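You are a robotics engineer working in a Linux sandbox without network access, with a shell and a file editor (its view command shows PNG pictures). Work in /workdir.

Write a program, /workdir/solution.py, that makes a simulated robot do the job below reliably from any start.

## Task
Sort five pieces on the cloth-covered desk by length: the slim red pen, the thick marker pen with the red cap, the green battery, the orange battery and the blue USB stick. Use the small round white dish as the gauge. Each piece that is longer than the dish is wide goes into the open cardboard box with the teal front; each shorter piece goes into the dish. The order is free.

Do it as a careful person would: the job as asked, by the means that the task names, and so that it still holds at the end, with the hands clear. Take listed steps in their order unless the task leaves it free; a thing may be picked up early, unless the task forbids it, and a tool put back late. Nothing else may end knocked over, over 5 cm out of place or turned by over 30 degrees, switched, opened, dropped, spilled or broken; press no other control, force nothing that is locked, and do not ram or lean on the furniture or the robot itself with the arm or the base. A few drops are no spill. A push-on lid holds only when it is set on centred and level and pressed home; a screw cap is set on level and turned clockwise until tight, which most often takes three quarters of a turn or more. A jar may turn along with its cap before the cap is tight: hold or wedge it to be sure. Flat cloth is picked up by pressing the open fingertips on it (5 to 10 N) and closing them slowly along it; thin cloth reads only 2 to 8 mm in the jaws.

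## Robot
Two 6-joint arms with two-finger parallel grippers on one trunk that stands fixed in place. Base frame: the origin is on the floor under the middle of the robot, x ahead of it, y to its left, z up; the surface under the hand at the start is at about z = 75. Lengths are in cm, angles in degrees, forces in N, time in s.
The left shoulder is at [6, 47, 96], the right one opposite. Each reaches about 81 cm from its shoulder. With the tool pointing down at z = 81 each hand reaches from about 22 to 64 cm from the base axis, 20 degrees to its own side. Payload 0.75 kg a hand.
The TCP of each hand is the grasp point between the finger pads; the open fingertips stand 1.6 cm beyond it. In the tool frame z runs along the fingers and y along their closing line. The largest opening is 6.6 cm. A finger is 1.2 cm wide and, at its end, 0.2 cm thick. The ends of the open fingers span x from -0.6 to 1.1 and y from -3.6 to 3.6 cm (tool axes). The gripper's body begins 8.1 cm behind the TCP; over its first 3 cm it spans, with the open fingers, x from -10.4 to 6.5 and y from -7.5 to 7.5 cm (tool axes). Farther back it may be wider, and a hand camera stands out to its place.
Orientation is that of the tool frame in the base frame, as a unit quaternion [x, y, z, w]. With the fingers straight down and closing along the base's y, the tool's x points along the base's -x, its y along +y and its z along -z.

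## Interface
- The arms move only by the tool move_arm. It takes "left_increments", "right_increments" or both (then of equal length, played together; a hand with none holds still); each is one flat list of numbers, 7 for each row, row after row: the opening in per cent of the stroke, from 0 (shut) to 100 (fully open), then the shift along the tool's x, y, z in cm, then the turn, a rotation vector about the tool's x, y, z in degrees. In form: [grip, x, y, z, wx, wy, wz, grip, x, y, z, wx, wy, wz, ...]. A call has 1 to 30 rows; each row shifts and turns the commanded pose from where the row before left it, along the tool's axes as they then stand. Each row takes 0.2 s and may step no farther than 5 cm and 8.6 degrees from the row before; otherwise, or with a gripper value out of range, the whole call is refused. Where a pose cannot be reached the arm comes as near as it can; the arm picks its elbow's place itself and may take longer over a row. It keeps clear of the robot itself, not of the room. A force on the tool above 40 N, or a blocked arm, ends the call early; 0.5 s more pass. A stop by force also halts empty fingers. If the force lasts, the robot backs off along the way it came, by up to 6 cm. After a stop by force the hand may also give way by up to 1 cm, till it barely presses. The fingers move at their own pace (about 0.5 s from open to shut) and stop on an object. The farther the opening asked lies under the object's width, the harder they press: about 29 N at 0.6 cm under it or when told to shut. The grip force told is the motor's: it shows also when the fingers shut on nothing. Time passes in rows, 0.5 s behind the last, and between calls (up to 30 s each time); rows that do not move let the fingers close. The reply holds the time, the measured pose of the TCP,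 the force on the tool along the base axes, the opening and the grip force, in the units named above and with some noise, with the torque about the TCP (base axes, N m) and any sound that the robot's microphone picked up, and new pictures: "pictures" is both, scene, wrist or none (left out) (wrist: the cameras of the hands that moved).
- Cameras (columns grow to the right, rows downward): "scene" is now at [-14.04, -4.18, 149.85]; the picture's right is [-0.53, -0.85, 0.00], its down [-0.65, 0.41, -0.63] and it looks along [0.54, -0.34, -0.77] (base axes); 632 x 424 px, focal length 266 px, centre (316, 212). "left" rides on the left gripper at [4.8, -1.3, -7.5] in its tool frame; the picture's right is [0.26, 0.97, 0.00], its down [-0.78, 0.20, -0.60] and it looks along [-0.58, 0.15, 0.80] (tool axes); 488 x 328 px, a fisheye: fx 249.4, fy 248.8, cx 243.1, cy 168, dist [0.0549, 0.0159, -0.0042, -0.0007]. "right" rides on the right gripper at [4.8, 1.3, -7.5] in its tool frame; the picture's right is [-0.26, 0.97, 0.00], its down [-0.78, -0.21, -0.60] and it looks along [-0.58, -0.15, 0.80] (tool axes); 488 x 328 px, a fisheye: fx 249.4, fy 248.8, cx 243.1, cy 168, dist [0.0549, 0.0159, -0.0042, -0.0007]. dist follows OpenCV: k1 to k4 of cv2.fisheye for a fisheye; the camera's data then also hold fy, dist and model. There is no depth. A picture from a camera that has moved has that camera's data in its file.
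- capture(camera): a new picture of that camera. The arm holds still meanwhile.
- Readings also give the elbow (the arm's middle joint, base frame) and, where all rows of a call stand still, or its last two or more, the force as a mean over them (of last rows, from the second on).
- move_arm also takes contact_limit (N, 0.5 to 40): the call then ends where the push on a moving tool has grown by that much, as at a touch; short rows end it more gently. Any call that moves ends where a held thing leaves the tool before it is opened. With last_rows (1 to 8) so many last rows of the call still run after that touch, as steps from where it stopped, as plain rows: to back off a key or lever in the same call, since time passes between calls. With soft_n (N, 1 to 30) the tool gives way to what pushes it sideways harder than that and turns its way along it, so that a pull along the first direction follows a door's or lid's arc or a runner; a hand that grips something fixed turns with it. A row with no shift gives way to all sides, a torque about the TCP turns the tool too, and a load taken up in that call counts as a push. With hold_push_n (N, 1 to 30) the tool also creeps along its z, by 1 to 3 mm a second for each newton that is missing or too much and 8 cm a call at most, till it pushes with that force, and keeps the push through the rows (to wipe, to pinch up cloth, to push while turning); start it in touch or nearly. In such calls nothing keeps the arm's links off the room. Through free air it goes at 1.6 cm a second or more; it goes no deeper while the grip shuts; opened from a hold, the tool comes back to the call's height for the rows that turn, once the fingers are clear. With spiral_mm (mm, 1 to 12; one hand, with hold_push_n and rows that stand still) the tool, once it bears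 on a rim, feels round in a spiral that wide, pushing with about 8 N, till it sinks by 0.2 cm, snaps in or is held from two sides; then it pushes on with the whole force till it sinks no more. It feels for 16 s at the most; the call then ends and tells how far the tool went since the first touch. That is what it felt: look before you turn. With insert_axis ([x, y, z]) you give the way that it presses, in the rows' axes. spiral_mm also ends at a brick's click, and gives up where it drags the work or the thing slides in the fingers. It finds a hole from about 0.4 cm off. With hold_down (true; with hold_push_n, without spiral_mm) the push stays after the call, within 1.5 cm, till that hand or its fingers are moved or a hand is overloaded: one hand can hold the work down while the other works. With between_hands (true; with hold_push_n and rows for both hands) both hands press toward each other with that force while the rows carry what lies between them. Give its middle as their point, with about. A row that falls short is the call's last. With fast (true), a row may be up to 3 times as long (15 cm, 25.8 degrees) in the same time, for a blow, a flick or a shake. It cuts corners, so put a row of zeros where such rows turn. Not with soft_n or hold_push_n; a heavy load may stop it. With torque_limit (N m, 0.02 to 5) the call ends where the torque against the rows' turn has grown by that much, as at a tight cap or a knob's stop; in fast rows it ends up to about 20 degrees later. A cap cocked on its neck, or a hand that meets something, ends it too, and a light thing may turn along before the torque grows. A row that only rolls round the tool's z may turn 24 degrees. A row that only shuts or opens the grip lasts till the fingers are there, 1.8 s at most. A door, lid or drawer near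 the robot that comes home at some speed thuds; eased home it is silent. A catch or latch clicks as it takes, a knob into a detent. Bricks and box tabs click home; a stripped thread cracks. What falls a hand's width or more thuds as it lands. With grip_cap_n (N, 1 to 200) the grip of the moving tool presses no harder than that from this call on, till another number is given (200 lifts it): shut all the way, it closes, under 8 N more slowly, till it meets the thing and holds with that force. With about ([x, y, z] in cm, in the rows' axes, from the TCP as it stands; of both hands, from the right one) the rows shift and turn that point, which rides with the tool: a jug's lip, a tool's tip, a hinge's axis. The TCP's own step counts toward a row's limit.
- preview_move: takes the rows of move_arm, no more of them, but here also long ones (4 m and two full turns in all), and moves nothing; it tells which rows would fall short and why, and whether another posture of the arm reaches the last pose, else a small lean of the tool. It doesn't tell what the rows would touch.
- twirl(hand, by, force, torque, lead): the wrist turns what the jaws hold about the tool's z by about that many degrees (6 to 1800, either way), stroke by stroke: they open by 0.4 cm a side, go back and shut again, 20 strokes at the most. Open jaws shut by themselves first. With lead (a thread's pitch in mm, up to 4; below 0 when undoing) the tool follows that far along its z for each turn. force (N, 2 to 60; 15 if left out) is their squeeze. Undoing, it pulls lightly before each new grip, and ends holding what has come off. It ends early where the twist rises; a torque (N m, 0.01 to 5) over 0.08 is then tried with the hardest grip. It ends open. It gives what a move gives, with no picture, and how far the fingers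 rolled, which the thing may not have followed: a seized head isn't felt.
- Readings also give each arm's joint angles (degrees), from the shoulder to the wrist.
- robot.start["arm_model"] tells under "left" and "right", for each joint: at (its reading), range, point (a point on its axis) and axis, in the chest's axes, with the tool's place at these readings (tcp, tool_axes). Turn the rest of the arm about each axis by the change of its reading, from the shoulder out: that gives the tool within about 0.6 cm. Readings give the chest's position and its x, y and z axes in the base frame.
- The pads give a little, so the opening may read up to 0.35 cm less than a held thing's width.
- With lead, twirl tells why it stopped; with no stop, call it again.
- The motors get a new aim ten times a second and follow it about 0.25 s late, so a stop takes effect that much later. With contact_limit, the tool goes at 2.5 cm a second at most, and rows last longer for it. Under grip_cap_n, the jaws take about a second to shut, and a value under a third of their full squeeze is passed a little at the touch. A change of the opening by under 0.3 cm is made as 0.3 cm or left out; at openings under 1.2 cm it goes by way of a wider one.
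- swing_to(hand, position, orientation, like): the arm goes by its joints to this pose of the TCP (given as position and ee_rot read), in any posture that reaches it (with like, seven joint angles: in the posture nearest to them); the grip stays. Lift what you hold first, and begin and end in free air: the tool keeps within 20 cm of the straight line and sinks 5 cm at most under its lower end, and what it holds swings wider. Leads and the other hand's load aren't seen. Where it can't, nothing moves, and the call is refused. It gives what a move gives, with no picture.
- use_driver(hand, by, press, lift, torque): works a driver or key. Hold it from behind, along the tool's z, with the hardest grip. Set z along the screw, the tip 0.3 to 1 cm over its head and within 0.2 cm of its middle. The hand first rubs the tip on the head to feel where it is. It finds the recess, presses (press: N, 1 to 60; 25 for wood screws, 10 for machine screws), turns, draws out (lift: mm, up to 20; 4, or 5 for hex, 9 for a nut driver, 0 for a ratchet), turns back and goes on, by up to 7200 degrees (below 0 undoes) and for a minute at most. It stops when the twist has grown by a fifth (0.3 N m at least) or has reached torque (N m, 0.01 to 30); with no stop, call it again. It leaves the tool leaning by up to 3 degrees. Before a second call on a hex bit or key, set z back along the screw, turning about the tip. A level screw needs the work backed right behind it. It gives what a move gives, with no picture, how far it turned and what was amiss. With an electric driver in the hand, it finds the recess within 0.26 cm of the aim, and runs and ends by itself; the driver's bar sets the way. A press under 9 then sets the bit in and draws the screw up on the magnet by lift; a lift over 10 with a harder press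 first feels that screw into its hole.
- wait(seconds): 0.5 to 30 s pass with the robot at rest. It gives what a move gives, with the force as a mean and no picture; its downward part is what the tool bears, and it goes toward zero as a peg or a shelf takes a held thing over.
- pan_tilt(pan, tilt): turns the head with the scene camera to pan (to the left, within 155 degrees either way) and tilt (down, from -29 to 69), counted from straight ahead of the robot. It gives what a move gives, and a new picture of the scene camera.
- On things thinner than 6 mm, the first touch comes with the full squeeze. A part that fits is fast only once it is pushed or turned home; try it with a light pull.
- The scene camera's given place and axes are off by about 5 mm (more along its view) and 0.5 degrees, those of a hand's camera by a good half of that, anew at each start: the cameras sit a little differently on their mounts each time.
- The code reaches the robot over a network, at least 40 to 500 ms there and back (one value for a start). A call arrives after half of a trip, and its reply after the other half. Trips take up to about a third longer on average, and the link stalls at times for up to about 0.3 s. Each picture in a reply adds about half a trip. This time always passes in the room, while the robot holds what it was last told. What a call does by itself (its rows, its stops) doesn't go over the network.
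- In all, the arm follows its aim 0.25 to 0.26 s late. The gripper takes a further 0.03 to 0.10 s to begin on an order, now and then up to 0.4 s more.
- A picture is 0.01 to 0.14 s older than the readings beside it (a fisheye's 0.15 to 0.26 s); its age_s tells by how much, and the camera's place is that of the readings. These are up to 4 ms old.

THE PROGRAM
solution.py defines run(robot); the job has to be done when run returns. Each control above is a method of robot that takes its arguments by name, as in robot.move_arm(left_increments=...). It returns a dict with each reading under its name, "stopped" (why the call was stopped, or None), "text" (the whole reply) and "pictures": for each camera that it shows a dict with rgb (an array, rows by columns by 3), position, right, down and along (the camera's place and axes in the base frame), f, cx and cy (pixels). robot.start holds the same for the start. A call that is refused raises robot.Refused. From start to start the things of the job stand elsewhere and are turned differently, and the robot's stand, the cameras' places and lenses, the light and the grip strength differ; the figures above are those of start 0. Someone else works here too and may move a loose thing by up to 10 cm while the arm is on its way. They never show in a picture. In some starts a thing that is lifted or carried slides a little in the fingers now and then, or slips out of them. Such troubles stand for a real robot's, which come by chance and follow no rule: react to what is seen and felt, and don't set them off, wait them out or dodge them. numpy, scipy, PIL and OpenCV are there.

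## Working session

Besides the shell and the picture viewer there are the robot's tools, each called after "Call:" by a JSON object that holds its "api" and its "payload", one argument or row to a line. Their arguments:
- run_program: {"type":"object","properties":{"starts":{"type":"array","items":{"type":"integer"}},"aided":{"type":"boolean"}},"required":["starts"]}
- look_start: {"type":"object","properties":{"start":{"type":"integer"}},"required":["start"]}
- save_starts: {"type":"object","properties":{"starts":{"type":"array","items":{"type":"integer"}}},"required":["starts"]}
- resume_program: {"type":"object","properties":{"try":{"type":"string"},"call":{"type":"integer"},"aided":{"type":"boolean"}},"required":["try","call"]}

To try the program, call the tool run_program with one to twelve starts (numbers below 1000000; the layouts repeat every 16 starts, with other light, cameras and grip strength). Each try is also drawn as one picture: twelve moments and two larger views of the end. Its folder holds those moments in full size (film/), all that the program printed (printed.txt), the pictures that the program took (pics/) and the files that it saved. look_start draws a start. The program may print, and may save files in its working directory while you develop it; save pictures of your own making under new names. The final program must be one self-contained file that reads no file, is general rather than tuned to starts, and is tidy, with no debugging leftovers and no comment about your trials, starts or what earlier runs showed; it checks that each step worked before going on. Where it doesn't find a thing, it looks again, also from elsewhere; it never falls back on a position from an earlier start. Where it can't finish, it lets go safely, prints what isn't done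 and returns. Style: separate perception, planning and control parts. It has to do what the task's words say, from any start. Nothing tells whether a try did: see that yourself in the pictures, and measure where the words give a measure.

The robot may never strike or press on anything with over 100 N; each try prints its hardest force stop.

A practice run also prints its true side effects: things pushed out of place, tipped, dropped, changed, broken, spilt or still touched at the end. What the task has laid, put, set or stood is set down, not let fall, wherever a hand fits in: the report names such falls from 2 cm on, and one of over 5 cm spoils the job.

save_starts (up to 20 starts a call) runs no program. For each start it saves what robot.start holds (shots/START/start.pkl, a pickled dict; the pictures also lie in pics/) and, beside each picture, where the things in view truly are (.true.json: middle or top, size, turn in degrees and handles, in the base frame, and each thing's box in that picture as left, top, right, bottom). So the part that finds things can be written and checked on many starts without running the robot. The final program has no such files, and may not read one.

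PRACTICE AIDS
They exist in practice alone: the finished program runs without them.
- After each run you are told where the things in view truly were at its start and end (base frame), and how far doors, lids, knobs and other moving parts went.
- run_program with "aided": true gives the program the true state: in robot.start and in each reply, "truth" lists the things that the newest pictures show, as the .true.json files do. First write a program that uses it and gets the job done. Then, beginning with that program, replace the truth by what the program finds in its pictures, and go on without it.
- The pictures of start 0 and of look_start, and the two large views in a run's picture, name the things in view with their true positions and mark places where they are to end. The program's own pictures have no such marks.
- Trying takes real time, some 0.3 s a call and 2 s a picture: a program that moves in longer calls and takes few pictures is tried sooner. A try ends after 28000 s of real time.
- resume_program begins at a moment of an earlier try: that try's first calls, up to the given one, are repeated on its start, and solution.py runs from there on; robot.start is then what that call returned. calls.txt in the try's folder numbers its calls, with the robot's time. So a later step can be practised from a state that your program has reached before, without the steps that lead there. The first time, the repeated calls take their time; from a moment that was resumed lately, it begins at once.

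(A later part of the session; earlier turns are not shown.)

```bash
cd /workdir; cat src/b_picture.py src/c_shapes.py
```

```text
# ======================================================================================
# Perception: pictures
# ======================================================================================

def colour_map(image, name):
    """For each pixel of a white-balanced image, how surely it has the colour, from 0 to 1."""
    red, green, blue = np.moveaxis(image, -1, 0)
    top = image.max(-1)
    chroma = top - image.min(-1)
    saturation = chroma / (top + 0.06)
    hue = np.degrees(np.arctan2(np.sqrt(3.0) * (green - blue), 2 * red - green - blue))
    if name == "light":
        return np.log(image.mean(-1) + 0.05)
    if name == "white":
        return ramp(saturation, 0.3, 0.18) * ramp(top, 0.25, 0.5)
    if name == "black":
        return ramp(top, 0.36, 0.24) * ramp(chroma, 0.12, 0.06)
    middle, sure, doubtful, pale, rich, strong = {
        "red": (0, 14, 24, 0.08, 0.2, 0.17), "orange": (33, 12, 20, 0.25, 0.45, 0.36),
        "green": (130, 25, 42, 0.1, 0.25, 0.22), "blue": (222, 16, 26, 0.1, 0.28, 0.26),
        "teal": (192, 13, 22, 0.25, 0.5, 0.1), "card": (45, 16, 30, 0.07, 0.2, 0.04),
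        "cover": (200, 35, 55, 0.04, 0.14, 0.08)}[name]
    return (ramp(np.abs(wrapped(hue - middle)), doubtful, sure) * ramp(saturation, pale, rich)
            * ramp(chroma, 0.25 * strong, strong))


def white_of(pixels):
    """The colour of the cloth: the commonest tint among the bright, nearly grey pixels."""
    pixels = pixels[(pixels.min(1) > 50) & (pixels.max(1) < 250)]
    tints = np.log(pixels[:, [0, 2]] / pixels[:, [1]])
    grey = norm((tints - [0.06, -0.08]) / [0.22, 0.17]) < 1.0
    grey &= tints[:, 0] - tints[:, 1] > -0.1
    if grey.sum() < 200:
        return np.array([170.0, 160.0, 147.0])
    pixels = pixels[grey]
    return np.median(pixels[pixels[:, 1] >= np.median(pixels[:, 1])], axis=0)


class Picture:
    """One picture, its camera, and which of its pixels are free of the robot itself."""

    def __init__(self, data, shift=0.0):
        self.rgb = cv2.GaussianBlur(np.asarray(data["rgb"], np.float32)[..., :3], (0, 0), 0.6)
        self.position = np.array(data["position"], float) + shift
        axes = np.array([data["right"], data["down"], data["along"]], float).T
        self.axes = Rotation.from_matrix(axes).as_matrix()
        self.focal = np.array([data["f"], data.get("fy", data["f"])], float)
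        self.centre = np.array([data["cx"], data["cy"]], float) - 0.5
        self.dist = data.get("dist")
        self.free = np.pad(np.ones(np.array(self.rgb.shape[:2]) - 2, np.float32), 1)
        self.white = white_of(self.rgb[::3, ::3].reshape(-1, 3))
        self._maps = {}

    def turned(self, rotvec, pivot):
        """The same picture, with its camera turned about a point."""
        other, rotation = copy.copy(self), from_rotvec(rotvec)
        other.position = pivot + rotation @ (self.position - pivot)
        other.axes = rotation @ self.axes
        return other

    def _bent(self, angle):
        return angle * np.polyval([*self.dist[::-1], 1.0], angle ** 2)

    def project(self, points):
        local = (points - self.position) @ self.axes
        side, depth = local[..., :2], local[..., 2:]
        if self.dist is None:
            return self.centre + self.focal * side / np.maximum(depth, 1e-3)
        radius = np.maximum(norm(side), 1e-9)[..., None]
        angle = np.minimum(np.arctan2(radius, depth), 1.6)
        return self.centre + self.focal * side / radius * self._bent(angle)

    def on_level(self, pixels, z):
        """Where the pixels' rays meet the horizontal plane at z."""
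        side = (np.asarray(pixels, float) - self.centre) / self.focal
        radius = np.maximum(norm(side), 1e-9)[..., None]
        if self.dist is None:
            angle = np.arctan(radius)
        else:
            table = np.linspace(0.0, 1.6, 400)
            angle = np.interp(radius, self._bent(table), table)
        rays = np.concatenate([side / radius * np.sin(angle), np.cos(angle)], -1) @ self.axes.T
        return self.position + rays * (z - self.position[2]) / np.minimum(rays[..., 2:], -1e-3)

    def map(self, name):
        if name == "free":
            return self.free
        if name not in self._maps:
            self._maps[name] = colour_map(self.rgb / self.white, name).astype(np.float32)
        return self._maps[name]

    def sample(self, name, pixels):
        """A map's values at the pixels; 0 outside the picture."""
        flat = np.clip(pixels, -9, 9999).reshape(-1, pixels.shape[-2], 2).astype(np.float32)
        return cv2.remap(self.map(name), flat, None, cv2.INTER_LINEAR).reshape(pixels.shape[:-1])

    def without(self, groups, margin, only=True):
        """The same picture with the hull of each group of points marked as hidden."""
        mask = np.zeros(self.free.shape, np.uint8)
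        for points in groups:
            pixels = np.rint(np.clip(self.project(points), -3000, 3000)).astype(np.int32)
            cv2.fillConvexPoly(mask, cv2.convexHull(pixels), 1)
        brush = cv2.getStructuringElement(cv2.MORPH_ELLIPSE, (2 * margin + 1, 2 * margin + 1))
        other = copy.copy(self)
        other.free = self.free * ~((cv2.dilate(mask, brush) > 0) & only)
        return other

    def without_fingers(self, hand, opening):
        """Hides the hand's own fingers: the dark grey pixels near where they have to be."""
        fingers = hand.carry(finger_points(opening, 12).reshape(-1, 3)).reshape(2, -1, 4, 3)
        dark = (self.rgb.max(-1) < 105) & (np.ptp(self.rgb, axis=-1) < 26)
        dark = cv2.morphologyEx(dark.astype(np.uint8), cv2.MORPH_OPEN, np.ones((3, 3)))
        return self.without([finger[i:i + 2].reshape(-1, 3) for finger in fingers for i in range(11)],
                            12, only=cv2.dilate(dark, np.ones((3, 3))) > 0)

    def blobs(self, colour):
        """The pixels of each connected patch of a colour."""
        mask = (self.map(colour) * self.free > 0.45).astype(np.uint8)
        count, labels, stats, _ = cv2.connectedComponentsWithStats(
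            cv2.morphologyEx(mask, cv2.MORPH_CLOSE, np.ones((3, 3))))
        return [np.argwhere(labels == label)[:, ::-1].astype(float)
                for label in range(1, count) if stats[label, cv2.CC_STAT_AREA] >= 8]

    def astride(self, edge, inward, depth=np.inf):
        """Pixels just inside and just outside an outline, and whether both can be seen. They
        lie at several distances from it, so that agreement peaks sharply."""
        strides = np.resize([0.45, 1.0, 0.7], edge.shape[-2])
        reach = (strides * (0.25 + 1.5 * norm(edge - self.position) / self.focal[0]))[..., None]
        inner = self.project(edge + inward * np.minimum(reach, depth))
        outer = self.project(edge - inward * reach)
        return inner, outer, np.minimum(self.sample("free", inner), self.sample("free", outer))

    def step(self, name, inner, outer):
        return self.sample(name, inner) - self.sample(name, outer)


# ======================================================================================
# Perception: what the things look like, and how they are found
# ======================================================================================

def in_work_area(points):
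    x, y = points[..., 0], points[..., 1]
    return (x > 12.0) & (x < 80.0) & (np.abs(y) < 50.0)


class Shape:
    """Something that is found by laying its outline over a picture.

    probes(picture, middles, directions, scales) gives, for a stack of trial places, how well
    each probe on the outline agrees, whether it can be seen, and its weight. guesses(picture,
    books) gives rough places that are worth a closer fit.
    """
    good_enough = 0.55

    def merit(self, picture, middles, directions, scales):
        agreement, seen, weights = self.probes(picture, middles, directions, scales)
        return (agreement * seen + 0.25 * (1.0 - seen)) @ weights / weights.sum()

    def judged(self, picture, place):
        """The place with its quality: the agreement of the seen probes, less if they are few."""
        agreement, seen, weights = self.probes(
            picture, place.middle[None], place.direction[None], np.array([place.scale]))
        enough = max(seen[0] @ weights, 0.6 * weights.sum())
        return replace(place, quality=float((agreement * seen)[0] @ weights / enough))

    def fit(self, picture, guess, reach=0.8, swing=10.0, stretch=0.0):
        """The level place near a guess that agrees best with the picture."""
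        def places(rows):
            return vectors(rows[..., 0], rows[..., 1], guess.middle[2]), level(rows[..., 2]), rows[..., 3]

        start = [*guess.middle[:2], heading_of(guess.direction), 1.0]
        row, _ = best_of(lambda rows: self.merit(picture, *places(rows)), start,
                         [reach, reach, swing, stretch], count=80)
        return self.judged(picture, Place(*places(row)))

    def find(self, picture, books=None, near=None, within=np.inf, allowed=in_work_area):
        """The best place in the picture, or None. near is where it was last known to be."""
        guesses = [guess for guess in self.guesses(picture, books) if allowed(guess.middle)]
        guesses += [] if near is None else [near]

        def distance(place):
            return 0.0 if near is None else norm(place.middle - near.middle)

        def rank(place):
            return place.quality - 0.004 * min(distance(place), 30.0)

        guesses = [self.judged(picture, guess) for guess in guesses if distance(guess) < within + 3]
        fits = [self.fit(picture, guess) for guess in sorted(guesses, key=rank)[-4:]]
        fits = [fit for fit in fits if fit.quality >= self.good_enough and distance(fit) < within]
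        return max(fits, key=rank, default=None)


class Band(NamedTuple):
    """A coloured stretch of a piece, measured along it from its middle."""
    colour: str
    start: float
    end: float
    radius: float
    weight: float = 1.0


class Piece(Shape):
    """A rod with coloured bands. The first band is the one that catches the eye."""

    def __init__(self, name, length, width, height, *bands):
        self.name, self.length, self.width, self.height = name, length, width, height
        self.bands = bands

    def axis(self, middle, direction, count=7):
        """Points along the piece, such that balls of its width around them fill it."""
        half = (self.length - self.height) / 2
        return middle[..., None, :] + direction[..., None, :] * np.linspace(-half, half, count)[:, None]

    def probes(self, picture, middles, directions, scales):
        parts, directions = [], directions[:, None]
        for colour, start, end, radius, weight in self.bands:
            stations = np.linspace(start, end, 9)
            spine = middles[:, None] + directions * (scales[:, None] * stations)[..., None]
            rays = unit(spine - picture.position)
            across = unit(np.cross(directions, rays))
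            edges = [spine[:, 1:-1] + sign * radius * across[:, 1:-1] for sign in (1, -1)]
            inward = [-sign * across[:, 1:-1] for sign in (1, -1)]
            for index, sign in ((0, -1), (8, 1)):
                ray = rays[:, [index]]
                away = dot(sign * directions, ray)[..., None]
                outward = unit(sign * directions - away * ray)
                is_end_face = abs(stations[index]) >= self.length / 2
                bulge = 0.45 * self.height * (np.abs(away) if is_end_face else away)
                edges.append(spine[:, [index]] + bulge * outward
                             + across[:, [index]] * radius * np.array([[-0.3], [0.0], [0.3]]))
                inward.append(np.repeat(-outward, 3, axis=1))
            inner, outer, seen = picture.astride(np.hstack(edges), np.hstack(inward), radius)
            inside = picture.sample(colour, inner)
            crisp = inside * np.tanh(np.abs(picture.step("light", inner, outer)) / 0.25)
            if colour in ("white", "black"):
                agreement = inside - 0.6 + 0.6 * crisp
            else:
                agreement = 0.65 * (inside - picture.sample(colour, outer)) + 0.35 * crisp
            parts.append((agreement, seen, weight * np.r_[np.ones(14), np.full(6, 1.5)]))
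        return [np.concatenate(part, -1) for part in zip(*parts)]

    def guesses(self, picture, books):
        band, guesses = self.bands[0], []
        for pixels in picture.blobs(band.colour):
            points = picture.on_level(pixels, BOOKS_Z + self.height / 2)
            if beside(books, BOOKS_SIZE, points.mean(0)) > 0.0:
                points = picture.on_level(pixels, MAT_Z + self.height / 2)
                if beside(books, BOOKS_SIZE, points.mean(0)) < 0.0:
                    continue
            centre = points.mean(0)
            variances, ways = np.linalg.eigh(np.cov(points[:, :2].T))
            width, length = np.sqrt(12.0 * np.maximum(variances, 0.0))
            full = band.end - band.start
            if 0.3 * full < length < 1.5 * full and width < 2 * band.radius + 2.5:
                spare = max(full - length, 0.0) / 2
                for sign, slide in itertools.product((1, -1), (0.0, spare, -spare)[:3 if spare > 0.6 else 1]):
                    direction = sign * np.append(ways[:, 1], 0.0)
                    middle = centre - direction * ((band.start + band.end) / 2 + slide)
                    guesses.append(Place(middle, direction))
        return guesses

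    def fit_in_hand(self, picture, hand, hold):
        """Where the piece lies between the fingers. Both holds are places in the tool frame."""
        pivot = hold.middle + hold.direction * dot(TIP - hold.middle, hold.direction)

        def holds(rows):
            slide, swing, deeper, aside, askew = rows.T
            direction = turn(1, swing) @ unit(hold.direction + np.radians(askew)[:, None] * [0, 1, 0])[..., None]
            direction = direction[..., 0]
            along = dot(hold.middle - pivot, hold.direction) + slide
            return pivot + vectors(0.0, aside, deeper) + direction * along[:, None], direction

        def merit(rows):
            middles, directions = holds(rows)
            unlikely = ((rows / [4.0, 60.0, 1.2, 1.0, 10.0]) ** 2).sum(1)
            return self.merit(picture, hand.carry(middles), directions @ hand.axes.T,
                              np.ones(len(rows))) - 0.15 * unlikely

        row, _ = max((best_of(merit, [0.0, swing, 0.0, 0.0, 0.0], [1.0, 12.0, 0.3, 0.2, 1.5], count=160, rounds=10)
                      for swing in (0.0, 25.0, 55.0, -25.0)), key=lambda result: result[1])
        middles, directions = holds(row[None])
        seen = self.judged(picture, Place(hand.carry(middles)[0], hand.axes @ directions[0]))
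        return Place(middles[0], directions[0], quality=seen.quality)


class Outline(Shape):
    """Straight edges of a level thing: colour, two ends, and the way to the colour's side."""

    def __init__(self, name, edges, good_enough):
        self.name, self.edges, self.good_enough = name, edges, good_enough

    def probes(self, picture, middles, directions, scales):
        frames, parts = Pose(middles, turn(2, heading_of(directions))), []
        for colour, start, end, inside in self.edges:
            start, end, inside = np.array([start, end, inside], float)
            edge = frames.carry(start + np.linspace(0.06, 0.94, 15)[:, None] * (end - start))
            across = unit(np.cross((frames.axes @ (end - start))[:, None], edge - picture.position))
            inward = across * np.sign(dot(across, (frames.axes @ inside)[:, None]))[..., None]
            inner, outer, seen = picture.astride(edge, inward)
            parts.append((picture.step(colour, inner, outer), seen, np.full(15, norm(end - start))))
        return [np.concatenate(part, -1) for part in zip(*parts)]


class Box(Outline):
    """The box by its teal front. Its place is the middle of its rim, with the front to its left."""

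    def __init__(self):
        x, y = BOX_SIZE[:2] / 2
        super().__init__("box", [("teal", (-x, y, 0), (x, y, 0), (0, 0, -1)),
                                 ("teal", (-x, y, 0), (-x, y, -8), (1, 0, 0)),
                                 ("teal", (x, y, 0), (x, y, -8), (-1, 0, 0))], 0.4)

    def guesses(self, picture, books):
        guesses = []
        for pixels in picture.blobs("teal"):
            front = picture.on_level(pixels.mean(0), RIM_Z - 5.0)
            area = len(pixels) * (norm(front - picture.position) / picture.focal[0]) ** 2
            if area > 15.0:
                for heading, back in grid([60.0, 75.0, 90.0, 105.0, 120.0], np.arange(-2.0, 2.1)):
                    middle = front + 5.0 * UP + (BOX_SIZE[1] / 2 + back) * level(heading - 90.0)
                    guesses.append(Place(middle, level(heading)))
        return guesses


class Rim(Outline):
    """The box as a hand sees it from above: an opening lined with brown card."""

    def __init__(self):
        x, y = BOX_SIZE[:2] / 2
        super().__init__("rim", [("card", (-x, y, 0), (x, y, 0), (0, -1, 0)),
                                 ("card", (-x, y, 0), (-x, -y, 0), (1, 0, 0)),
                                 ("card", (x, y, 0), (x, -y, 0), (-1, 0, 0))], 0.3)

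    def around(self, picture, box):
        fits = [self.fit(picture, box.shifted(shift), reach=1.0, swing=4.0)
                for shift in grid([-1.2, 1.2], [-1.2, 1.2], 0.0)]
        best = max(fits, key=lambda fit: fit.quality)
        return best if best.quality >= self.good_enough else None


class Books(Outline):
    """The books that the box stands on. Their place is the middle of the top cover."""

    def __init__(self):
        x, y, thickness = BOOKS_SIZE / 2
        super().__init__("books", [("cover", (-x, y, -thickness), (x, y, -thickness), (0, 0, 1)),
                                   ("cover", (-x, -y, 0), (x, -y, 0), (0, 1, 0)),
                                   ("cover", (x, -y, 0), (x, y, 0), (-1, 0, 0)),
                                   ("cover", (-x, -y, 0), (-x, y, 0), (1, 0, 0))], 0.0)

    def under(self, picture, box):
        guess = Place(vectors(*box.middle[:2], BOOKS_Z), box.direction)
        return self.fit(picture, self.fit(picture, guess, reach=2.5, swing=4.0), swing=2.0)


class Mat(Outline):
    """The black mat: ground that is known to be free of other things."""

    def __init__(self):
        corners = np.array([(1, 1, 0), (-1, 1, 0), (-1, -1, 0), (1, -1, 0)]) * MAT_SIZE / 2
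        super().__init__("mat", [("black", a, b, -a - b)
                                 for a, b in zip(corners, np.roll(corners, 1, 0))], 0.4)

    def guesses(self, picture, books):
        middles = grid(np.arange(22.0, 66.0, 0.7), np.arange(-35.0, 35.0, 0.7), MAT_Z)
        directions = np.broadcast_to(books.direction, middles.shape)
        merits = self.merit(picture, middles, directions, np.ones(len(middles)))
        return [Place(middle, books.direction) for middle in middles[np.argsort(-merits)[:3]]]


class Dish(Shape):
    """A ring that is white inside and brighter than its surroundings all the way round."""
    name, length, good_enough = "dish", 11.0, 0.55

    def probes(self, picture, middles, directions, scales):
        outward = level(np.arange(0.0, 360.0, 9.0))
        edge = middles[:, None] + outward * (scales * 0.49 * self.length)[:, None, None]
        inner, outer, seen = picture.astride(edge, -outward)
        white = picture.sample("white", picture.project(edge - 0.7 * outward))
        agreement = white * np.tanh(picture.step("light", inner, outer) / 0.09)
        return agreement, seen, np.ones(len(outward))

    def guesses(self, picture, books):
        middles = grid(np.arange(22.0, 78.0, 0.7), np.arange(-42.0, 42.0, 0.7), DESK_Z + DISH_HEIGHT)
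        middles = middles[picture.sample("white", picture.project(middles)) > 0.0]
        middles = middles[beside(books, BOOKS_SIZE, middles) > 0.4 * self.length]
        if not len(middles):
            return []
        merits, guesses = self.merit(picture, middles, None, np.ones(len(middles))), []
        for _ in range(5):
            guesses.append(Place(middles[merits.argmax()], level(0.0)))
            merits[norm(middles - guesses[-1].middle) < 3.0] = -np.inf
        return guesses


BOX, BOOKS, MAT, DISH = Box(), Books(), Mat(), Dish()
RIM = Rim()
PIECES = (
    Piece("blue USB stick", 5.4, 1.9, 1.0, Band("blue", -2.7, 1.5, 0.98), Band("white", 1.6, 2.7, 0.6, 0.25)),
    Piece("green battery", 5.0, 1.4, 1.4, Band("green", -2.35, 2.35, 0.7)),
    Piece("orange battery", 5.0, 1.4, 1.4, Band("orange", -2.35, 2.35, 0.7)),
    Piece("slim red pen", 14.2, 1.05, 1.05, Band("red", -6.3, 1.95, 0.53),
          Band("black", 2.0, 5.3, 0.5, 0.15), Band("white", 5.3, 6.9, 0.28, 0.3)),
    Piece("thick marker pen", 13.5, 1.65, 1.7, Band("red", 2.5, 6.75, 0.9), Band("red", -6.75, -5.9, 0.8, 0.5),
          Band("white", -5.9, 2.3, 0.82, 0.4)),
)
```

```bash
cd /workdir; cat src/d_scene.py src/e_model.py
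```

```text
# ======================================================================================
# Perception: the scene
# ======================================================================================

class View(NamedTuple):
    """A picture of a hand's camera, and where the motors read the hand to be."""
    picture: Picture
    hand: Pose

    def twisted(self, twist):
        return self.picture.turned(twist, self.hand.position)


class Scene:
    """Where the things are, and how long they were measured to be. shift is what has to be added
    to the head camera's given place; by_head holds the things last seen by that camera."""

    def __init__(self):
        self.places, self.lengths, self.by_head = {}, {}, set()
        self.shift, self.shift_doubt = np.zeros(3), 1.2

    def knows_layout(self):
        return all(shape in self.places for shape in (BOX, BOOKS, MAT, DISH))

    def note(self, shape, place, by_head=False):
        if place is not None:
            self.places[shape] = place
            (self.by_head.add if by_head else self.by_head.discard)(shape)
        return place

    def forget(self, shape):
        self.places.pop(shape, None)
        self.by_head.discard(shape)

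    def with_moved(self, shapes, by):
        other = copy.copy(self)
        other.places = {shape: place.shifted(by) if shape in shapes else place
                        for shape, place in self.places.items()}
        return other

    def on_cloth(self, points):
        """Whether the points lie on the part of the desk that the job takes up."""
        return in_work_area(points) & ((beside(self.places[MAT], MAT_SIZE, points) < 14.0)
                                       | (beside(self.places[BOOKS], BOOKS_SIZE, points) < 10.0))

    def in_dish(self, piece):
        place = self.places.get(piece)
        return place is not None and norm((place.middle - self.places[DISH].middle)[:2]) < 0.38 * DISH.length

    def find(self, shape, picture, near=None, within=np.inf):
        """Looks for the dish or a piece outside the box, and measures it if it is new."""
        box, (x, y, z) = self.places[BOX], BOX_SIZE / 2
        frame = Pose(box.middle, turn(2, heading_of(box.direction)))
        picture = picture.without([frame.carry(grid([-x, x], [-y, y], [-2 * z + 2.0, 0.0])),
                                   frame.carry(grid([-x, x], [-y, -3 * y], 0.5))], 0)
        place = shape.find(picture, self.places[BOOKS], near or self.places.get(shape), within, self.on_cloth)
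        if place is not None and shape not in self.lengths:
            self.lengths[shape] = shape.length * shape.fit(picture, place, 0.3, 3.0, stretch=0.08).scale
        return place

    def survey(self, picture, pieces):
        """Takes in a picture of the head camera and returns the pieces that it shows. What it
        doesn't show keeps its last place."""
        box = self.note(BOX, BOX.find(picture, near=self.places.get(BOX)), True)
        if box is not None and MAT not in self.places:
            books = self.note(BOOKS, BOOKS.under(picture, box), True)
            self.note(MAT, MAT.find(picture, books), True)
        if MAT not in self.places:
            return []
        self.note(DISH, self.find(DISH, picture), True)
        return [piece for piece in pieces if self.note(piece, self.find(piece, picture), True)]


class Registration:
    """Estimates two errors of the robot's senses from things that several pictures show: the
    twist of a hand against its readings, and the shift of the head camera."""

    def __init__(self, scene, twist):
        self.scene, self.twist, self.tracks = scene, twist, {}
        self.expected = np.r_[twist, scene.shift[:2], 0.0]
        self.doubts = np.r_[3.0, 3.0, 3.0, scene.shift_doubt, scene.shift_doubt, 0.5]

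    def add(self, view, places):
        """Takes in the places that a view gave under the twist so far. Moves the scene by the
        change of the shift, and returns the new twist."""
        picture, scene = view.twisted(self.twist), self.scene
        for shape, place in places.items():
            if place is not None:
                self.tracks.setdefault(shape, []).append((view, picture.project(place.middle), place.middle))
        x = least_squares(self._misfits, self.expected).x
        change = vectors(x[3], x[4], 0.0) - scene.shift
        scene.places, scene.shift = scene.with_moved(scene.by_head, change).places, scene.shift + change
        if any(len(track) > 2 and shape in scene.by_head for shape, track in self.tracks.items()):
            scene.shift_doubt = 0.3
        self.twist = x[:3]
        return self.twist

    def _misfits(self, x):
        rows, scene = [(x - self.expected) / self.doubts], self.scene
        for shape, track in self.tracks.items():
            spots = [(view.twisted(x[:3]).on_level(pixel, middle[2] + x[5])[:2],
                      0.012 * norm(middle - view.picture.position)) for view, pixel, middle in track]
            if shape in scene.by_head:
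                spots.append(((scene.places[shape].middle - scene.shift)[:2] + x[3:5], 0.4))
            rows += [np.arcsinh((a - b) / np.hypot(doubt_a, doubt_b))
                     for (a, doubt_a), (b, doubt_b) in itertools.combinations(spots, 2)]
        return np.concatenate(rows)


def coloured_area(picture, colour, points, cell):
    """How many square cm of a colour are seen over a grid of points."""
    pixels = picture.project(points)
    return float((picture.sample(colour, pixels) * picture.sample("free", pixels)).sum()) * cell ** 2


def shows_in_dish(picture, piece, dish):
    offsets, band = grid(np.arange(-5.0, 5.0, 0.2), np.arange(-5.0, 5.0, 0.2), -1.0), piece.bands[0]
    area = coloured_area(picture, band.colour, dish.middle + offsets[norm(offsets[:, :2]) < 4.8], 0.2)
    return area > 0.6 * band.radius * (band.end - band.start)


def shows_in_box(picture, piece, box):
    x, y = BOX_SIZE[:2] / 2
    frame = Pose(box.middle, turn(2, heading_of(box.direction)))
    points = frame.carry(grid(np.arange(-x, x, 0.15), np.arange(-y, y, 0.15), 0.0))
    return coloured_area(picture, piece.bands[0].colour, points, 0.15) > 0.4


# ======================================================================================
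# Planning: the arm, and what is in its way
# ======================================================================================

def tool_axes(heading, tilt=0.0, roll=0.0):
    """Fingers down and the camera facing the heading; then the fingers tilted toward the
    heading and rolled about it."""
    return turn(2, heading) @ turn(0, roll) @ turn(1, 180.0 - np.asarray(tilt, float))


def wrist_offset(side, pose):
    return pose.position - HAND_LENGTH * pose.axes[..., 2] - SHOULDERS[side]


def joints_of(side, pose):
    """Waist, lean of upper arm and forearm from the vertical, and the wrist's three angles."""
    wrist = wrist_offset(side, pose)
    reach = np.clip(norm(wrist), 5.0, UPPER_ARM + FOREARM)
    waist, lean = heading_of(wrist), np.degrees(np.arccos(unit(wrist)[..., 2]))

    def corner(own, other):
        return np.degrees(np.arccos(np.clip((own ** 2 + reach ** 2 - other ** 2) / (2 * own * reach), -1, 1)))

    upper, fore = lean - corner(UPPER_ARM, FOREARM), lean + corner(FOREARM, UPPER_ARM)
    m = np.swapaxes(turn(2, waist) @ turn(1, fore), -1, -2) @ pose.axes
    angles = np.degrees([np.arctan2(m[..., 1, 2], m[..., 0, 2]), np.arccos(np.clip(m[..., 2, 2], -1, 1)),
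                         np.arctan2(m[..., 2, 1], -m[..., 2, 0])])
    return np.stack([waist, upper, fore, *angles], -1)


def links_of(side, joints):
    """The elbow, the wrist and the tool's pose at these joint angles."""
    waist, upper, fore, swivel, bend, spin = np.moveaxis(joints, -1, 0)
    elbow = SHOULDERS[side] + UPPER_ARM * (turn(2, waist) @ turn(1, upper))[..., 2]
    forearm = turn(2, waist) @ turn(1, fore)
    wrist = elbow + FOREARM * forearm[..., 2]
    axes = forearm @ turn(2, swivel) @ turn(1, bend) @ turn(2, spin)
    return elbow, wrist, Pose(wrist + HAND_LENGTH * axes[..., 2], axes)


def joint_slack(side, pose):
    """How far, in degrees, a pose stays from the joints' limits and from singular postures."""
    _, upper, _, swivel, bend, spin = np.moveaxis(joints_of(side, pose), -1, 0)
    stretch = UPPER_ARM + FOREARM - norm(wrist_offset(side, pose))
    camera_off_forearm = np.maximum(88.0 - bend, 112.0 - np.abs(spin))
    return np.minimum.reduce([80.5 - upper, 5.0 * (stretch - 0.7), (bend - 12.0) / 2, 123.0 - bend,
                              170.0 - np.abs(swivel), 170.0 - np.abs(spin), camera_off_forearm])


def hand_balls():
    """Balls (x, y, z, radius) in the tool frame that cover the hand behind the fingers."""
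    rail = grid([-1.3, 1.6], np.linspace(-6.7, 6.7, 8), [-8.6, -10.4], 1.15)
    front_camera = grid(5.4, [-1.3, 1.3], [-8.1, -10.0], 1.4)
    rear_camera = grid([-9.2, -6.0], [-2.8, 0.0, 2.8], [-10.2, -12.5], 1.4)
    motor = grid(0.0, 0.0, [-13.0, -16.5, -20.0], 3.6)
    return np.vstack([rail, front_camera, rear_camera, motor])


HAND_BALLS = hand_balls()
# Balls along the forearm: distance from the wrist, and radius.
FOREARM_BALLS = np.array([(4.0, 3.9), (7.0, 4.3), (10.0, 4.3), (14.0, 2.8), (17.0, 2.5),
                          (20.0, 2.5), (23.0, 2.5), (27.0, 3.0)])


class Obstacles:
    """Distances from the things of a scene, leaving out the piece that is being handled."""
    CLUTTER_Z = DESK_Z + 4.0

    def __init__(self, scene, handled=None):
        self.box, self.books, self.mat, self.dish = (scene.places[shape] for shape in (BOX, BOOKS, MAT, DISH))
        self.lid = self.box.shifted(BOX_SIZE[1] * level(heading_of(self.box.direction) - 90.0))
        self.back = max(self.dish.middle[0] + DISH.length / 2, self.books.middle[0] + 18.0) + 4.0
        self.pieces = [(piece, scene.places[piece]) for piece in PIECES
                       if piece is not handled and piece in scene.places]

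    def from_fixtures(self, points):
        """From the robot's plate, books, box and lid, and the unknown back of the desk."""
        x, z = points[..., 0], points[..., 2]
        return np.minimum.reduce([
            outside(x - PLATE_FRONT, z - PLATE_TOP), self.back - x,
            outside(beside(self.books, BOOKS_SIZE, points), z - BOOKS_Z),
            outside(beside(self.box, BOX_SIZE, points), z - RIM_Z),
            outside(beside(self.lid, BOX_SIZE, points), z - RIM_Z - 1.2)])

    def from_dish(self, points):
        radius, rim = norm((points - self.dish.middle)[..., :2]), DISH.length / 2
        run, rise = rim * (1.0 - DISH_FLAT), DISH_HEIGHT - DISH_FLOOR
        above = points[..., 2] - DESK_Z - DISH_FLOOR
        slope = (above * run - (radius - rim + run) * rise) / np.hypot(run, rise)
        return np.where(radius < rim, np.minimum(above, np.maximum(slope, above - rise)),
                        outside(radius - rim, above - rise))

    def from_pieces(self, points):
        nearest = np.full(points.shape[:-1], 50.0)
        for piece, place in self.pieces:
            excess = np.abs(place.local(points)) - np.array([piece.length, piece.width, piece.height]) / 2
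            nearest = np.minimum(nearest, outside(*np.moveaxis(excess, -1, 0)))
        return nearest

    def from_clutter(self, points):
        """From low things that may stand anywhere off the mat."""
        z = points[..., 2]
        return np.minimum(outside(-beside(self.mat, MAT_SIZE, points), z - self.CLUTTER_Z), z - MAT_Z - 1.5)

    def from_all(self, points):
        return np.minimum.reduce([self.from_fixtures(points), self.from_dish(points), self.from_clutter(points)])

    def in_sight(self, picture, spots):
        """Whether a camera sees the spots, each with some of the ground around it."""
        around = spots[:, None] + 2.0 * level(np.arange(0.0, 360.0, 60.0))
        lines = spots[:, None] + np.arange(1.0, 30.0)[:, None] * unit(picture.position - spots)[:, None]
        return ((picture.sample("free", picture.project(around)).mean(-1) > 0.9)
                & (self.from_fixtures(lines).min(-1) > 0.5))

    def arm_room(self, side, pose):
        """The least distance of hand and forearm, less what is uncertain about their places."""
        elbow, wrist, _ = links_of(side, joints_of(side, pose))
        forearm = wrist[..., None, :] + unit(elbow - wrist)[..., None, :] * FOREARM_BALLS[:, :1]
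        radii = np.r_[HAND_BALLS[:, 3] + 0.03 * norm(HAND_BALLS[:, :3]), FOREARM_BALLS[:, 1] + 0.6]
        balls = np.concatenate([pose.carry(HAND_BALLS[:, :3]), forearm], -2)
        return (self.from_all(balls) - radii).min(-1)


def fingers_at(pose, opening):
    points = finger_points(opening, 9)
    return pose.carry(points.reshape(*points.shape[:-4], -1, 3))


def robot_hulls(side, pose, opening):
    """Groups of points whose hulls cover the plate and one arm."""
    elbow, wrist, _ = links_of(side, joints_of(side, pose))
    around = np.vstack([np.eye(3), -np.eye(3)])
    hand = pose.carry(HAND_BALLS[:, :3])[:, None] + around * HAND_BALLS[:, 3, None, None]
    return [grid([0.0, PLATE_FRONT], [-60.0, 60.0], [PLATE_FOOT, PLATE_TOP]), hand.reshape(-1, 3),
            fingers_at(pose, opening), np.vstack([wrist + 4.5 * around, elbow + 4.0 * around]),
            np.vstack([SHOULDERS[side] + 5.0 * around, elbow + 4.0 * around])]


def held_points(piece, hold, pose):
    return pose.carry(piece.axis(hold.middle, hold.direction))
```

```bash
cd /workdir; cat src/f_plan.py src/g_control.py
```

```text
# ======================================================================================
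# Planning: grasps, releases, views and paths
# ======================================================================================

LOOKS = (13.0, 8.0, 3.8)
HOVER = 8.0
PARKED = {side: Pose(SHOULDERS[side] + [24.0, 0.0, 20.0], tool_axes(0.0)) for side in SIDES}
FEASIBLE = 9.0


def crowding(room):
    """The cost of a clearance: 3 at none, 1 at half a centimetre, next to nothing at two."""
    return 3.0 * np.exp(-np.maximum(room, 0.0) / 0.45) - 12.0 * np.minimum(room, 0.0)


@dataclass(frozen=True)
class Move:
    """A pose at which the fingers shut or open, the way that leads to it, and what it costs.
    numbers are the planner's own parameters, from which it can take the plan up again."""
    pose: Pose
    way: np.ndarray
    opening: float
    cost: float
    numbers: np.ndarray

    def back(self, distance):
        return self.pose.shifted(-distance * self.way)


class Planner:
    """Plans for one arm and one piece. Poses are true ones; the twist gives the motors' pose."""

    def __init__(self, scene, side, twist, piece=None):
        self.side, self.piece, self.obstacles = side, piece, Obstacles(scene, piece)
        self.untwist = from_rotvec(-twist)

    def slack(self, pose):
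        return joint_slack(self.side, Pose(pose.position, self.untwist @ pose.axes))

    def line_of(self, pose, way, distances):
        """The poses so far back along the way, as [distance, trial]."""
        positions = pose.position - np.reshape(distances, (-1, 1, 1)) * way
        return Pose(positions, np.broadcast_to(pose.axes, positions.shape + (3,)))

    def arm_cost(self, line):
        slack = self.slack(line).min(0)
        return (crowding(self.obstacles.arm_room(self.side, line).min(0))
                + 2.5 * np.exp(-np.maximum(slack, 0.0) / 2.5) - 4.0 * np.minimum(slack, 0.0))

    def azimuth(self, point):
        return heading_of(point - SHOULDERS[self.side])

    def grasp(self, place, is_long, sense, tilt, tilt_spread=0.0):
        """A grasp across the piece, facing along it (sense 1) or against it (-1). A long piece is
        taken near its rear end, so that most of it will reach into the box."""
        piece, obstacles = self.piece, self.obstacles
        heading, floor = heading_of(sense * place.direction), place.middle[2] - piece.height / 2
        if is_long:
            ideal, less, more = piece.length / 2 - 3.0, 2.2, 0.6
        else:
            ideal, less, more = -sense * (piece.bands[0].start + piece.bands[0].end) / 2, 1.0, 1.0

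        def poses(rows):
            lean, roll, opening, rear = rows.T
            axes = tool_axes(heading, lean, roll)
            pose = Pose(place.middle - rear[:, None] * level(heading) - axes @ TIP, axes)
            spare = fingers_at(pose, opening)[..., 2].min(-1) - floor
            return pose.shifted(-axes[..., 2] * (spare / axes[:, 2, 2])[:, None]), tool_axes(heading, lean)[..., 2]

        def merit(rows):
            lean, roll, opening, rear = rows.T
            line = self.line_of(*poses(rows), [0.0, *LOOKS])
            fingers = fingers_at(line, opening)
            bite = piece.height / 2 - (opening / 2 + 0.2) * np.abs(np.sin(np.radians(roll)))
            return -(self.arm_cost(line) + crowding(obstacles.from_fixtures(fingers).min((0, 2)))
                     + crowding(obstacles.from_dish(fingers[0]).min(-1) + 0.2)
                     + crowding(np.maximum(obstacles.from_pieces(fingers[0]).min(-1), -0.4) + 0.45)
                     + crowding((opening - piece.width) / 2) + crowding(4.0 * bite - 0.6)
                     + 0.4 * (lean / 40.0) ** 2 + 0.3 * (roll / 15.0) ** 2 + 0.4 * (rear - ideal) ** 2
                     + 0.02 * (lean - tilt) ** 2 + 0.05 * opening)

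        row, value = best_of(merit, [tilt, 0.0, piece.width + 2.0, ideal], [tilt_spread, 10.0, 0.7, 0.6],
                             [-25.0, -26.0, piece.width + 0.9, ideal - less],
                             [46.0, 26.0, piece.width + 3.0, ideal + more], count=48, rounds=6)
        pose, way = poses(row[None])
        return Move(Pose(pose.position[0], pose.axes[0]), way[0], row[2], -value, np.array([sense, row[0]]))

    def lay(self, hold, centre, spot_cost, before=None):
        """A pose in which the held piece is just above the ground, somewhere around the centre."""
        piece, obstacles, opening = self.piece, self.obstacles, self.piece.width + 1.1

        def poses(rows):
            heading, tilt, roll, x, y, lift = rows.T
            axes = tool_axes(heading, tilt, roll)
            return Pose(centre + vectors(x, y, lift + piece.height / 2) - axes @ hold.middle, axes)

        def merit(rows):
            pose = poses(rows)
            line = self.line_of(pose, pose.axes[..., 2], [0.0, 3.0, HOVER])
            fingers, rod = fingers_at(line, opening)[:2], held_points(piece, hold, line)[:2]

            def room(points):
                return np.minimum.reduce([obstacles.from_fixtures(points) - 1.0, obstacles.from_dish(points),
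                                          obstacles.from_pieces(points), points[..., 2] - MAT_Z]).min((0, 2))

            slope = (pose.axes @ hold.direction)[:, 2]
            return -(self.arm_cost(line) + crowding(room(fingers) + 0.35)
                     + crowding(room(rod) - piece.height / 2 + 0.45) + spot_cost(rod[0])
                     + 0.4 * rows[:, 5] ** 2 + 2.0 * slope ** 2
                     + 0.2 * (rows[:, 1] / 40.0) ** 2 + 0.3 * (rows[:, 2] / 20.0) ** 2)

        if before is None:
            start, spread = [self.azimuth(centre), 20.0, 0.0, 0.0, 0.0, 1.0], [35.0, 15.0, 10.0, 2.0, 2.0, 0.5]
        else:
            start, spread = before.numbers, [5.0, 4.0, 3.0, 0.7, 0.7, 0.4]
        row, value = best_of(merit, start, spread, [-400, -50, -35, -12, -12, 0.2], [400, 55, 35, 12, 12, 7.0],
                             count=100, rounds=10)
        pose = poses(row[None])
        return Move(Pose(pose.position[0], pose.axes[0]), pose.axes[0, :, 2], opening, -value, row)

    def into_dish(self, hold, before=None):
        centre = vectors(*self.obstacles.dish.middle[:2], DESK_Z + DISH_FLOOR)

        def off_centre(rod):
            radii = norm((rod - centre)[..., :2])
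            return np.maximum(radii.max(-1) - 2.9, 0.0) ** 2 + np.maximum(radii.mean(-1) - 2.6, 0.0) ** 2

        return self.lay(hold, centre, off_centre, before)

    def onto_mat(self, hold):
        """Lays the piece on open ground, in line with the other arm and near to it."""
        mat, other = self.obstacles.mat, SHOULDERS[SIDES[self.side == "left"]]

        def awkward(rod):
            middle, direction = rod.mean(-2), unit(rod[:, -1] - rod[:, 0])
            room = np.minimum(self.obstacles.from_fixtures(rod) - 6.0, self.obstacles.from_pieces(rod) - 3.0)
            room = np.minimum(room, -beside(mat, MAT_SIZE, rod) - 1.0).min(-1)
            return (crowding(room / 2 + 0.7) + 0.08 * (norm(middle - other) - norm(mat.middle - other) + 10.0)
                    + 0.5 * np.cross(direction, unit(middle - other))[:, 2] ** 2)

        return self.lay(hold, mat.middle, awkward)

    def into_box(self, hold, before=None):
        """A pose just above the rim, with the piece hanging into the box and the jaws across it."""
        piece, box = self.piece, self.obstacles.box
        down = np.sign(-hold.direction[0] + hold.direction[2]) * hold.direction
        opening, heading = piece.width + 2.0, heading_of(box.direction)

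        def poses(rows):
            skew, tilt, along, lift = rows.T
            axes = tool_axes(heading + skew, tilt)
            middle = box.middle + along[:, None] * box.direction - axes @ hold.middle
            return Pose(vectors(middle[:, 0], middle[:, 1], RIM_Z + lift), axes)

        def merit(rows):
            pose = poses(rows)
            line = self.line_of(pose, -UP, [0.0, piece.length])
            rod = held_points(piece, hold, pose)
            local = np.abs(box.local(rod)) + piece.width / 2
            foot = rod[..., 2].min(-1) - piece.height / 2 - BOOKS_Z
            slope = np.degrees(np.arcsin(-(pose.axes @ down)[:, 2]))
            return -(self.arm_cost(line) + crowding(self.obstacles.from_fixtures(fingers_at(pose, opening)).min(-1))
                     + crowding(0.6 * (BOX_SIZE[0] / 2 - local[..., 0].max(-1)))
                     + crowding(BOX_SIZE[1] / 2 - local[..., 1].max(-1)) + crowding(foot - 1.0)
                     + 0.02 * foot ** 2 + 0.0012 * (slope - 82.0) ** 2 + 0.4 * (wrapped(rows[:, 0], 180) / 25.0) ** 2)

        if before is None:
            starts, spread = [[0.0, -60.0, 0.0, 3.0], [180.0, -60.0, 0.0, 3.0]], [12.0, 15.0, 2.0, 1.0]
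        else:
            starts, spread = [before.numbers], [3.0, 12.0, 1.5, 1.0]
        row, value = max((best_of(merit, start, spread, [-40, -100, -5, 0], [220, 15, 5, 8], count=64)
                          for start in starts), key=lambda result: result[1])
        pose = poses(row[None])
        return Move(Pose(pose.position[0], pose.axes[0]), -UP, opening, -value, row)

    def view_of(self, spot):
        """A pose from which the hand's camera looks down at a spot, past the open fingers."""
        def poses(rows):
            axes = tool_axes(rows[:, 0], rows[:, 1])
            return Pose(spot - axes @ [-2.0, 0.0, 0.0] - rows[:, 2:] * axes[..., 2], axes)

        def merit(rows):
            pose = poses(rows)
            eye = pose.carry(np.array([[4.8, 0.0, -7.5]]))
            sight = spot + np.linspace(0.06, 0.9, 14)[:, None] * (eye - spot)
            room = np.minimum(self.obstacles.from_all(fingers_at(pose, FULL_OPENING)).min(-1),
                              self.obstacles.arm_room(self.side, pose))
            return -(self.arm_cost(self.line_of(pose, UP, [0.0])) + crowding(room - 2.5)
                     + crowding(self.obstacles.from_fixtures(sight).min(-1) + 0.3)
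                     + (rows[:, 1] / 40.0) ** 2 + ((rows[:, 2] - 20.0) / 10.0) ** 2)

        row, value = best_of(merit, [self.azimuth(spot), 10.0, 22.0], [30.0, 15.0, 4.0], count=64)
        pose = poses(row[None])
        return Move(Pose(pose.position[0], pose.axes[0]), pose.axes[0, :, 2], FULL_OPENING, -value, row)

    def raised(self, pose, z):
        """The pose lifted to a height, and drawn toward the shoulder if it is out of reach there."""
        pose = pose.shifted(max(z - pose.position[2], 0.0) * UP)
        wrist = wrist_offset(self.side, pose)
        excess = norm(wrist[:2]) - np.sqrt(max(57.0 ** 2 - wrist[2] ** 2, 100.0))
        return pose.shifted(-max(excess, 0.0) * level(heading_of(wrist)))

    def leg(self, start, end, straight):
        """Poses from one to another in which the joints turn evenly, or the tool goes straight."""
        first, last = (joints_of(self.side, Pose(pose.position, self.untwist @ pose.axes)) for pose in (start, end))
        count = int(max(np.abs(last - first).max() / 4.5, norm(end.position - start.position) / 2.2)) + 1
        shares = np.linspace(0.0, 1.0, count + 1)[1:, None]
        swept = links_of(self.side, first + shares * (last - first))[2]
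        positions = start.position + shares * (end.position - start.position) if straight else swept.position
        return Pose(positions, self.untwist.T @ swept.axes)

    def path(self, start, end, opening, hold=None):
        """The lowest route that keeps well clear of everything, as a stack of poses, or None."""
        def rated(stops, straight):
            legs = [self.leg(a, b, straight) for a, b in zip(stops, stops[1:])]
            poses = Pose(*(np.concatenate(part) for part in zip(*legs)))
            points = fingers_at(poses, opening)
            if hold is not None:
                points = np.concatenate([points, held_points(self.piece, hold, poses) - UP], -2)
            room = np.minimum(self.obstacles.arm_room(self.side, poses), self.obstacles.from_all(points).min(-1))
            from_ends = np.minimum(norm(poses.position - start.position) + max(room[0], 0.0) * 2.0,
                                   norm(poses.position - end.position) + max(room[-1], 0.0) * 2.0)
            short = np.minimum(3.5, 0.4 * from_ends) - room
            slack = self.slack(poses)
            joints = joints_of(self.side, Pose(poses.position, self.untwist @ poses.axes))
            jump = np.abs(np.diff(joints, axis=0)).max(initial=0.0)
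            fault = (max(short.max(), min(room[0], room[-1], 0.0) * -1.0) + min(room[0], room[-1], 0.0)
                     + max(min(slack[0], slack[-1], 0.0) - slack.min(), 0.0) + 0.2 * max(jump - 12.0, 0.0))
            return 4.0 * fault + 0.02 * len(room) + 0.5 * (not straight), fault, poses

        routes = [[start, end]]
        for z in (100.0, 106.0, 112.0, 118.0, 124.0):
            up, over = self.raised(start, z), self.raised(end, z)
            routes += [[start, up, over, end], [start, up, end], [start, over, end]]
        _, fault, poses = min((rated(stops, straight) for stops in routes for straight in (True, False)),
                              key=lambda rating: rating[0])
        return poses if fault < 2.0 else None


class Transfer(NamedTuple):
    """A plan for one piece: which arm takes it how, and where it lets go of it."""
    side: str
    grasp: Move
    release: Move
    goal: Shape


def hold_of(place, pose):
    """A piece's place in the frame of the tool."""
    return Place((place.middle - pose.position) @ pose.axes, place.direction @ pose.axes)


def plan_transfer(scene, twists, piece, goal):
    """The cheapest way to take a piece to its goal. If there is none, a way to take it to a
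    handier spot on the mat; failing that, None."""
    place = scene.places[piece]
    planners = {side: Planner(scene, side, twists[side], piece) for side in SIDES}
    grasps = [(side, planners[side].grasp(place, goal is BOX, sense, tilt))
              for side in SIDES for sense in (1, -1) for tilt in (-15.0, 0.0, 15.0, 28.0, 40.0)]
    grasps = sorted((pair for pair in grasps if pair[1].cost < FEASIBLE), key=lambda pair: pair[1].cost)

    def cheapest(target, release_of):
        best, least = None, np.inf
        for side, grasp in grasps[:8]:
            if grasp.cost + 1.5 < least:
                release = release_of(planners[side], hold_of(place, grasp.pose))
                if release.cost < FEASIBLE and grasp.cost + release.cost < least:
                    best, least = Transfer(side, grasp, release, target), grasp.cost + release.cost
        return best

    return (cheapest(goal, Planner.into_box if goal is BOX else Planner.into_dish)
            or cheapest(MAT, Planner.onto_mat))


# ======================================================================================
# Control
# ======================================================================================

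class Setback(Exception):
    """A step didn't go as planned."""


class Link:
    """The robot, and its newest readings."""

    def __init__(self, robot):
        self.robot, self.readings = robot, dict(robot.start)

    def call(self, name, **arguments):
        try:
            reply = getattr(self.robot, name)(**arguments)
        except self.robot.Refused as refusal:
            raise Setback(f"the robot refused {name}: {refusal}") from refusal
        self.readings.update(reply)
        return reply


class Arm:
    """One arm. aim is the pose that its motors were last told; the soft joints trail it.
    twist is the rotation from the hand's read orientation to its true one."""

    def __init__(self, link, side):
        self.link, self.side, self.twist = link, side, np.zeros(3)
        self.aim, self.opening = self.reading(), self.width()

    def reading(self):
        readings = self.link.readings
        return Pose(np.array(readings[f"{self.side}_position"], float),
                    Rotation.from_quat(readings[f"{self.side}_ee_rot"]).as_matrix())

    def pose(self):
        position, axes = self.reading()
        return Pose(position, from_rotvec(self.twist) @ axes)

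    def width(self):
        return float(self.link.readings[f"{self.side}_width"])

    def holds(self, piece):
        return self.opening == 0.0 and 0.5 * piece.height < self.width() < piece.width + 0.7

    def steer(self, aims, **options):
        """Leads the aim through some poses, in rows that the robot accepts."""
        rows, grip = [], float(np.clip(100.0 * self.opening / FULL_OPENING, 0.0, 100.0))
        for aim in aims:
            shift, rotvec = aim.position - self.aim.position, to_rotvec(self.aim.axes.T @ aim.axes)
            count = int(max(norm(shift) / 2.8, norm(rotvec) / 7.5)) + 1
            for index in range(count):
                axes = self.aim.axes @ from_rotvec(rotvec * index / count)
                rows.append([grip, *(shift @ axes / count), *(rotvec / count)])
            self.aim = aim
        for first in range(0, len(rows), 30):
            increments = {f"{self.side}_increments": np.ravel(rows[first:first + 30]).tolist()}
            reply = self.link.call("move_arm", **increments, **options)
            if reply["stopped"]:
                self.aim = self.reading()
                raise Setback(f"the {self.side} arm was stopped: {reply['stopped']}")
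        if not is_near(self.aim, self.reading(), 4.5, 10.0):
            self.aim = self.reading()
            raise Setback(f"the {self.side} arm didn't follow")
        return reply

    def follow(self, poses):
        untwist = from_rotvec(-self.twist)
        self.steer([Pose(position, untwist @ axes) for position, axes in zip(*poses)])

    def nudge(self, shift, rotvec=(0.0, 0.0, 0.0)):
        self.steer([Pose(self.aim.position + shift, from_rotvec(rotvec) @ self.aim.axes)])

    def error(self, target):
        pose = self.pose()
        return target.position - pose.position, to_rotvec(target.axes @ pose.axes.T)

    def reach(self, target, tolerance, stride=5.0):
        """Goes straight to a pose by the readings, which takes out the joints' lag."""
        for _ in range(int(norm(self.error(target)[0]) / stride) + 6):
            shift, rotvec = self.error(target)
            if norm(shift) < tolerance and norm(rotvec) < 6.0 * tolerance:
                return
            self.nudge(shift * min(0.85, stride / max(norm(shift), 1e-6)), 0.7 * rotvec)
        if not is_near(self.pose(), target, tolerance + 0.7, 5.0):
            raise Setback(f"the {self.side} arm didn't get to its place")

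    def touch_down(self, move):
        """Goes along a move's way in small steps till the fingertips stall on the ground, then
        takes the push off them. Returns how far above the move's pose they are."""
        def height():
            return self.pose().position[2] - move.pose.position[2]

        lost, moving = 0.0, False
        for _ in range(30):
            before = height()
            step = np.clip(before - 1.0, 0.3, 1.0)
            shift, rotvec = self.error(move.back(before / -move.way[2]))
            self.nudge(0.6 * shift + move.way * step / -move.way[2], 0.4 * rotvec * (before > 1.0))
            gone = before - height()
            moving |= gone > 0.5 * step
            lost = lost + step - gone if gone < 0.6 * step else 0.0
            if lost > (0.4 if moving else 3.0) or height() < -1.2:
                break
        self.nudge(-move.way * min(lost + 0.1, 0.8))
        return height()

    def set_opening(self, opening):
        if opening != self.opening:
            self.opening = opening
            self.steer([self.aim] * 2)

    def look(self):
        data = self.steer([self.aim], pictures="wrist")["pictures"][self.side]
        return View(Picture(data).without_fingers(self.reading(), self.width()), self.reading())


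class Head:
    def __init__(self, link, arms):
        self.link, self.arms = link, arms

    def look(self, shift, direction=None):
        """A picture with the robot's own parts hidden, after turning to a pan and tilt if given."""
        if direction is None:
            reply = self.link.call("capture", camera="scene")
        else:
            reply = self.link.call("pan_tilt", pan=direction[0], tilt=direction[1])
        hulls = [hull for arm in self.arms for hull in robot_hulls(arm.side, arm.pose(), arm.width())]
        return Picture(reply["pictures"]["scene"], shift).without(hulls, 2)


def is_near(one, other, distance, angle):
    return norm(one.position - other.position) < distance and norm(to_rotvec(one.axes.T @ other.axes)) < angle
```

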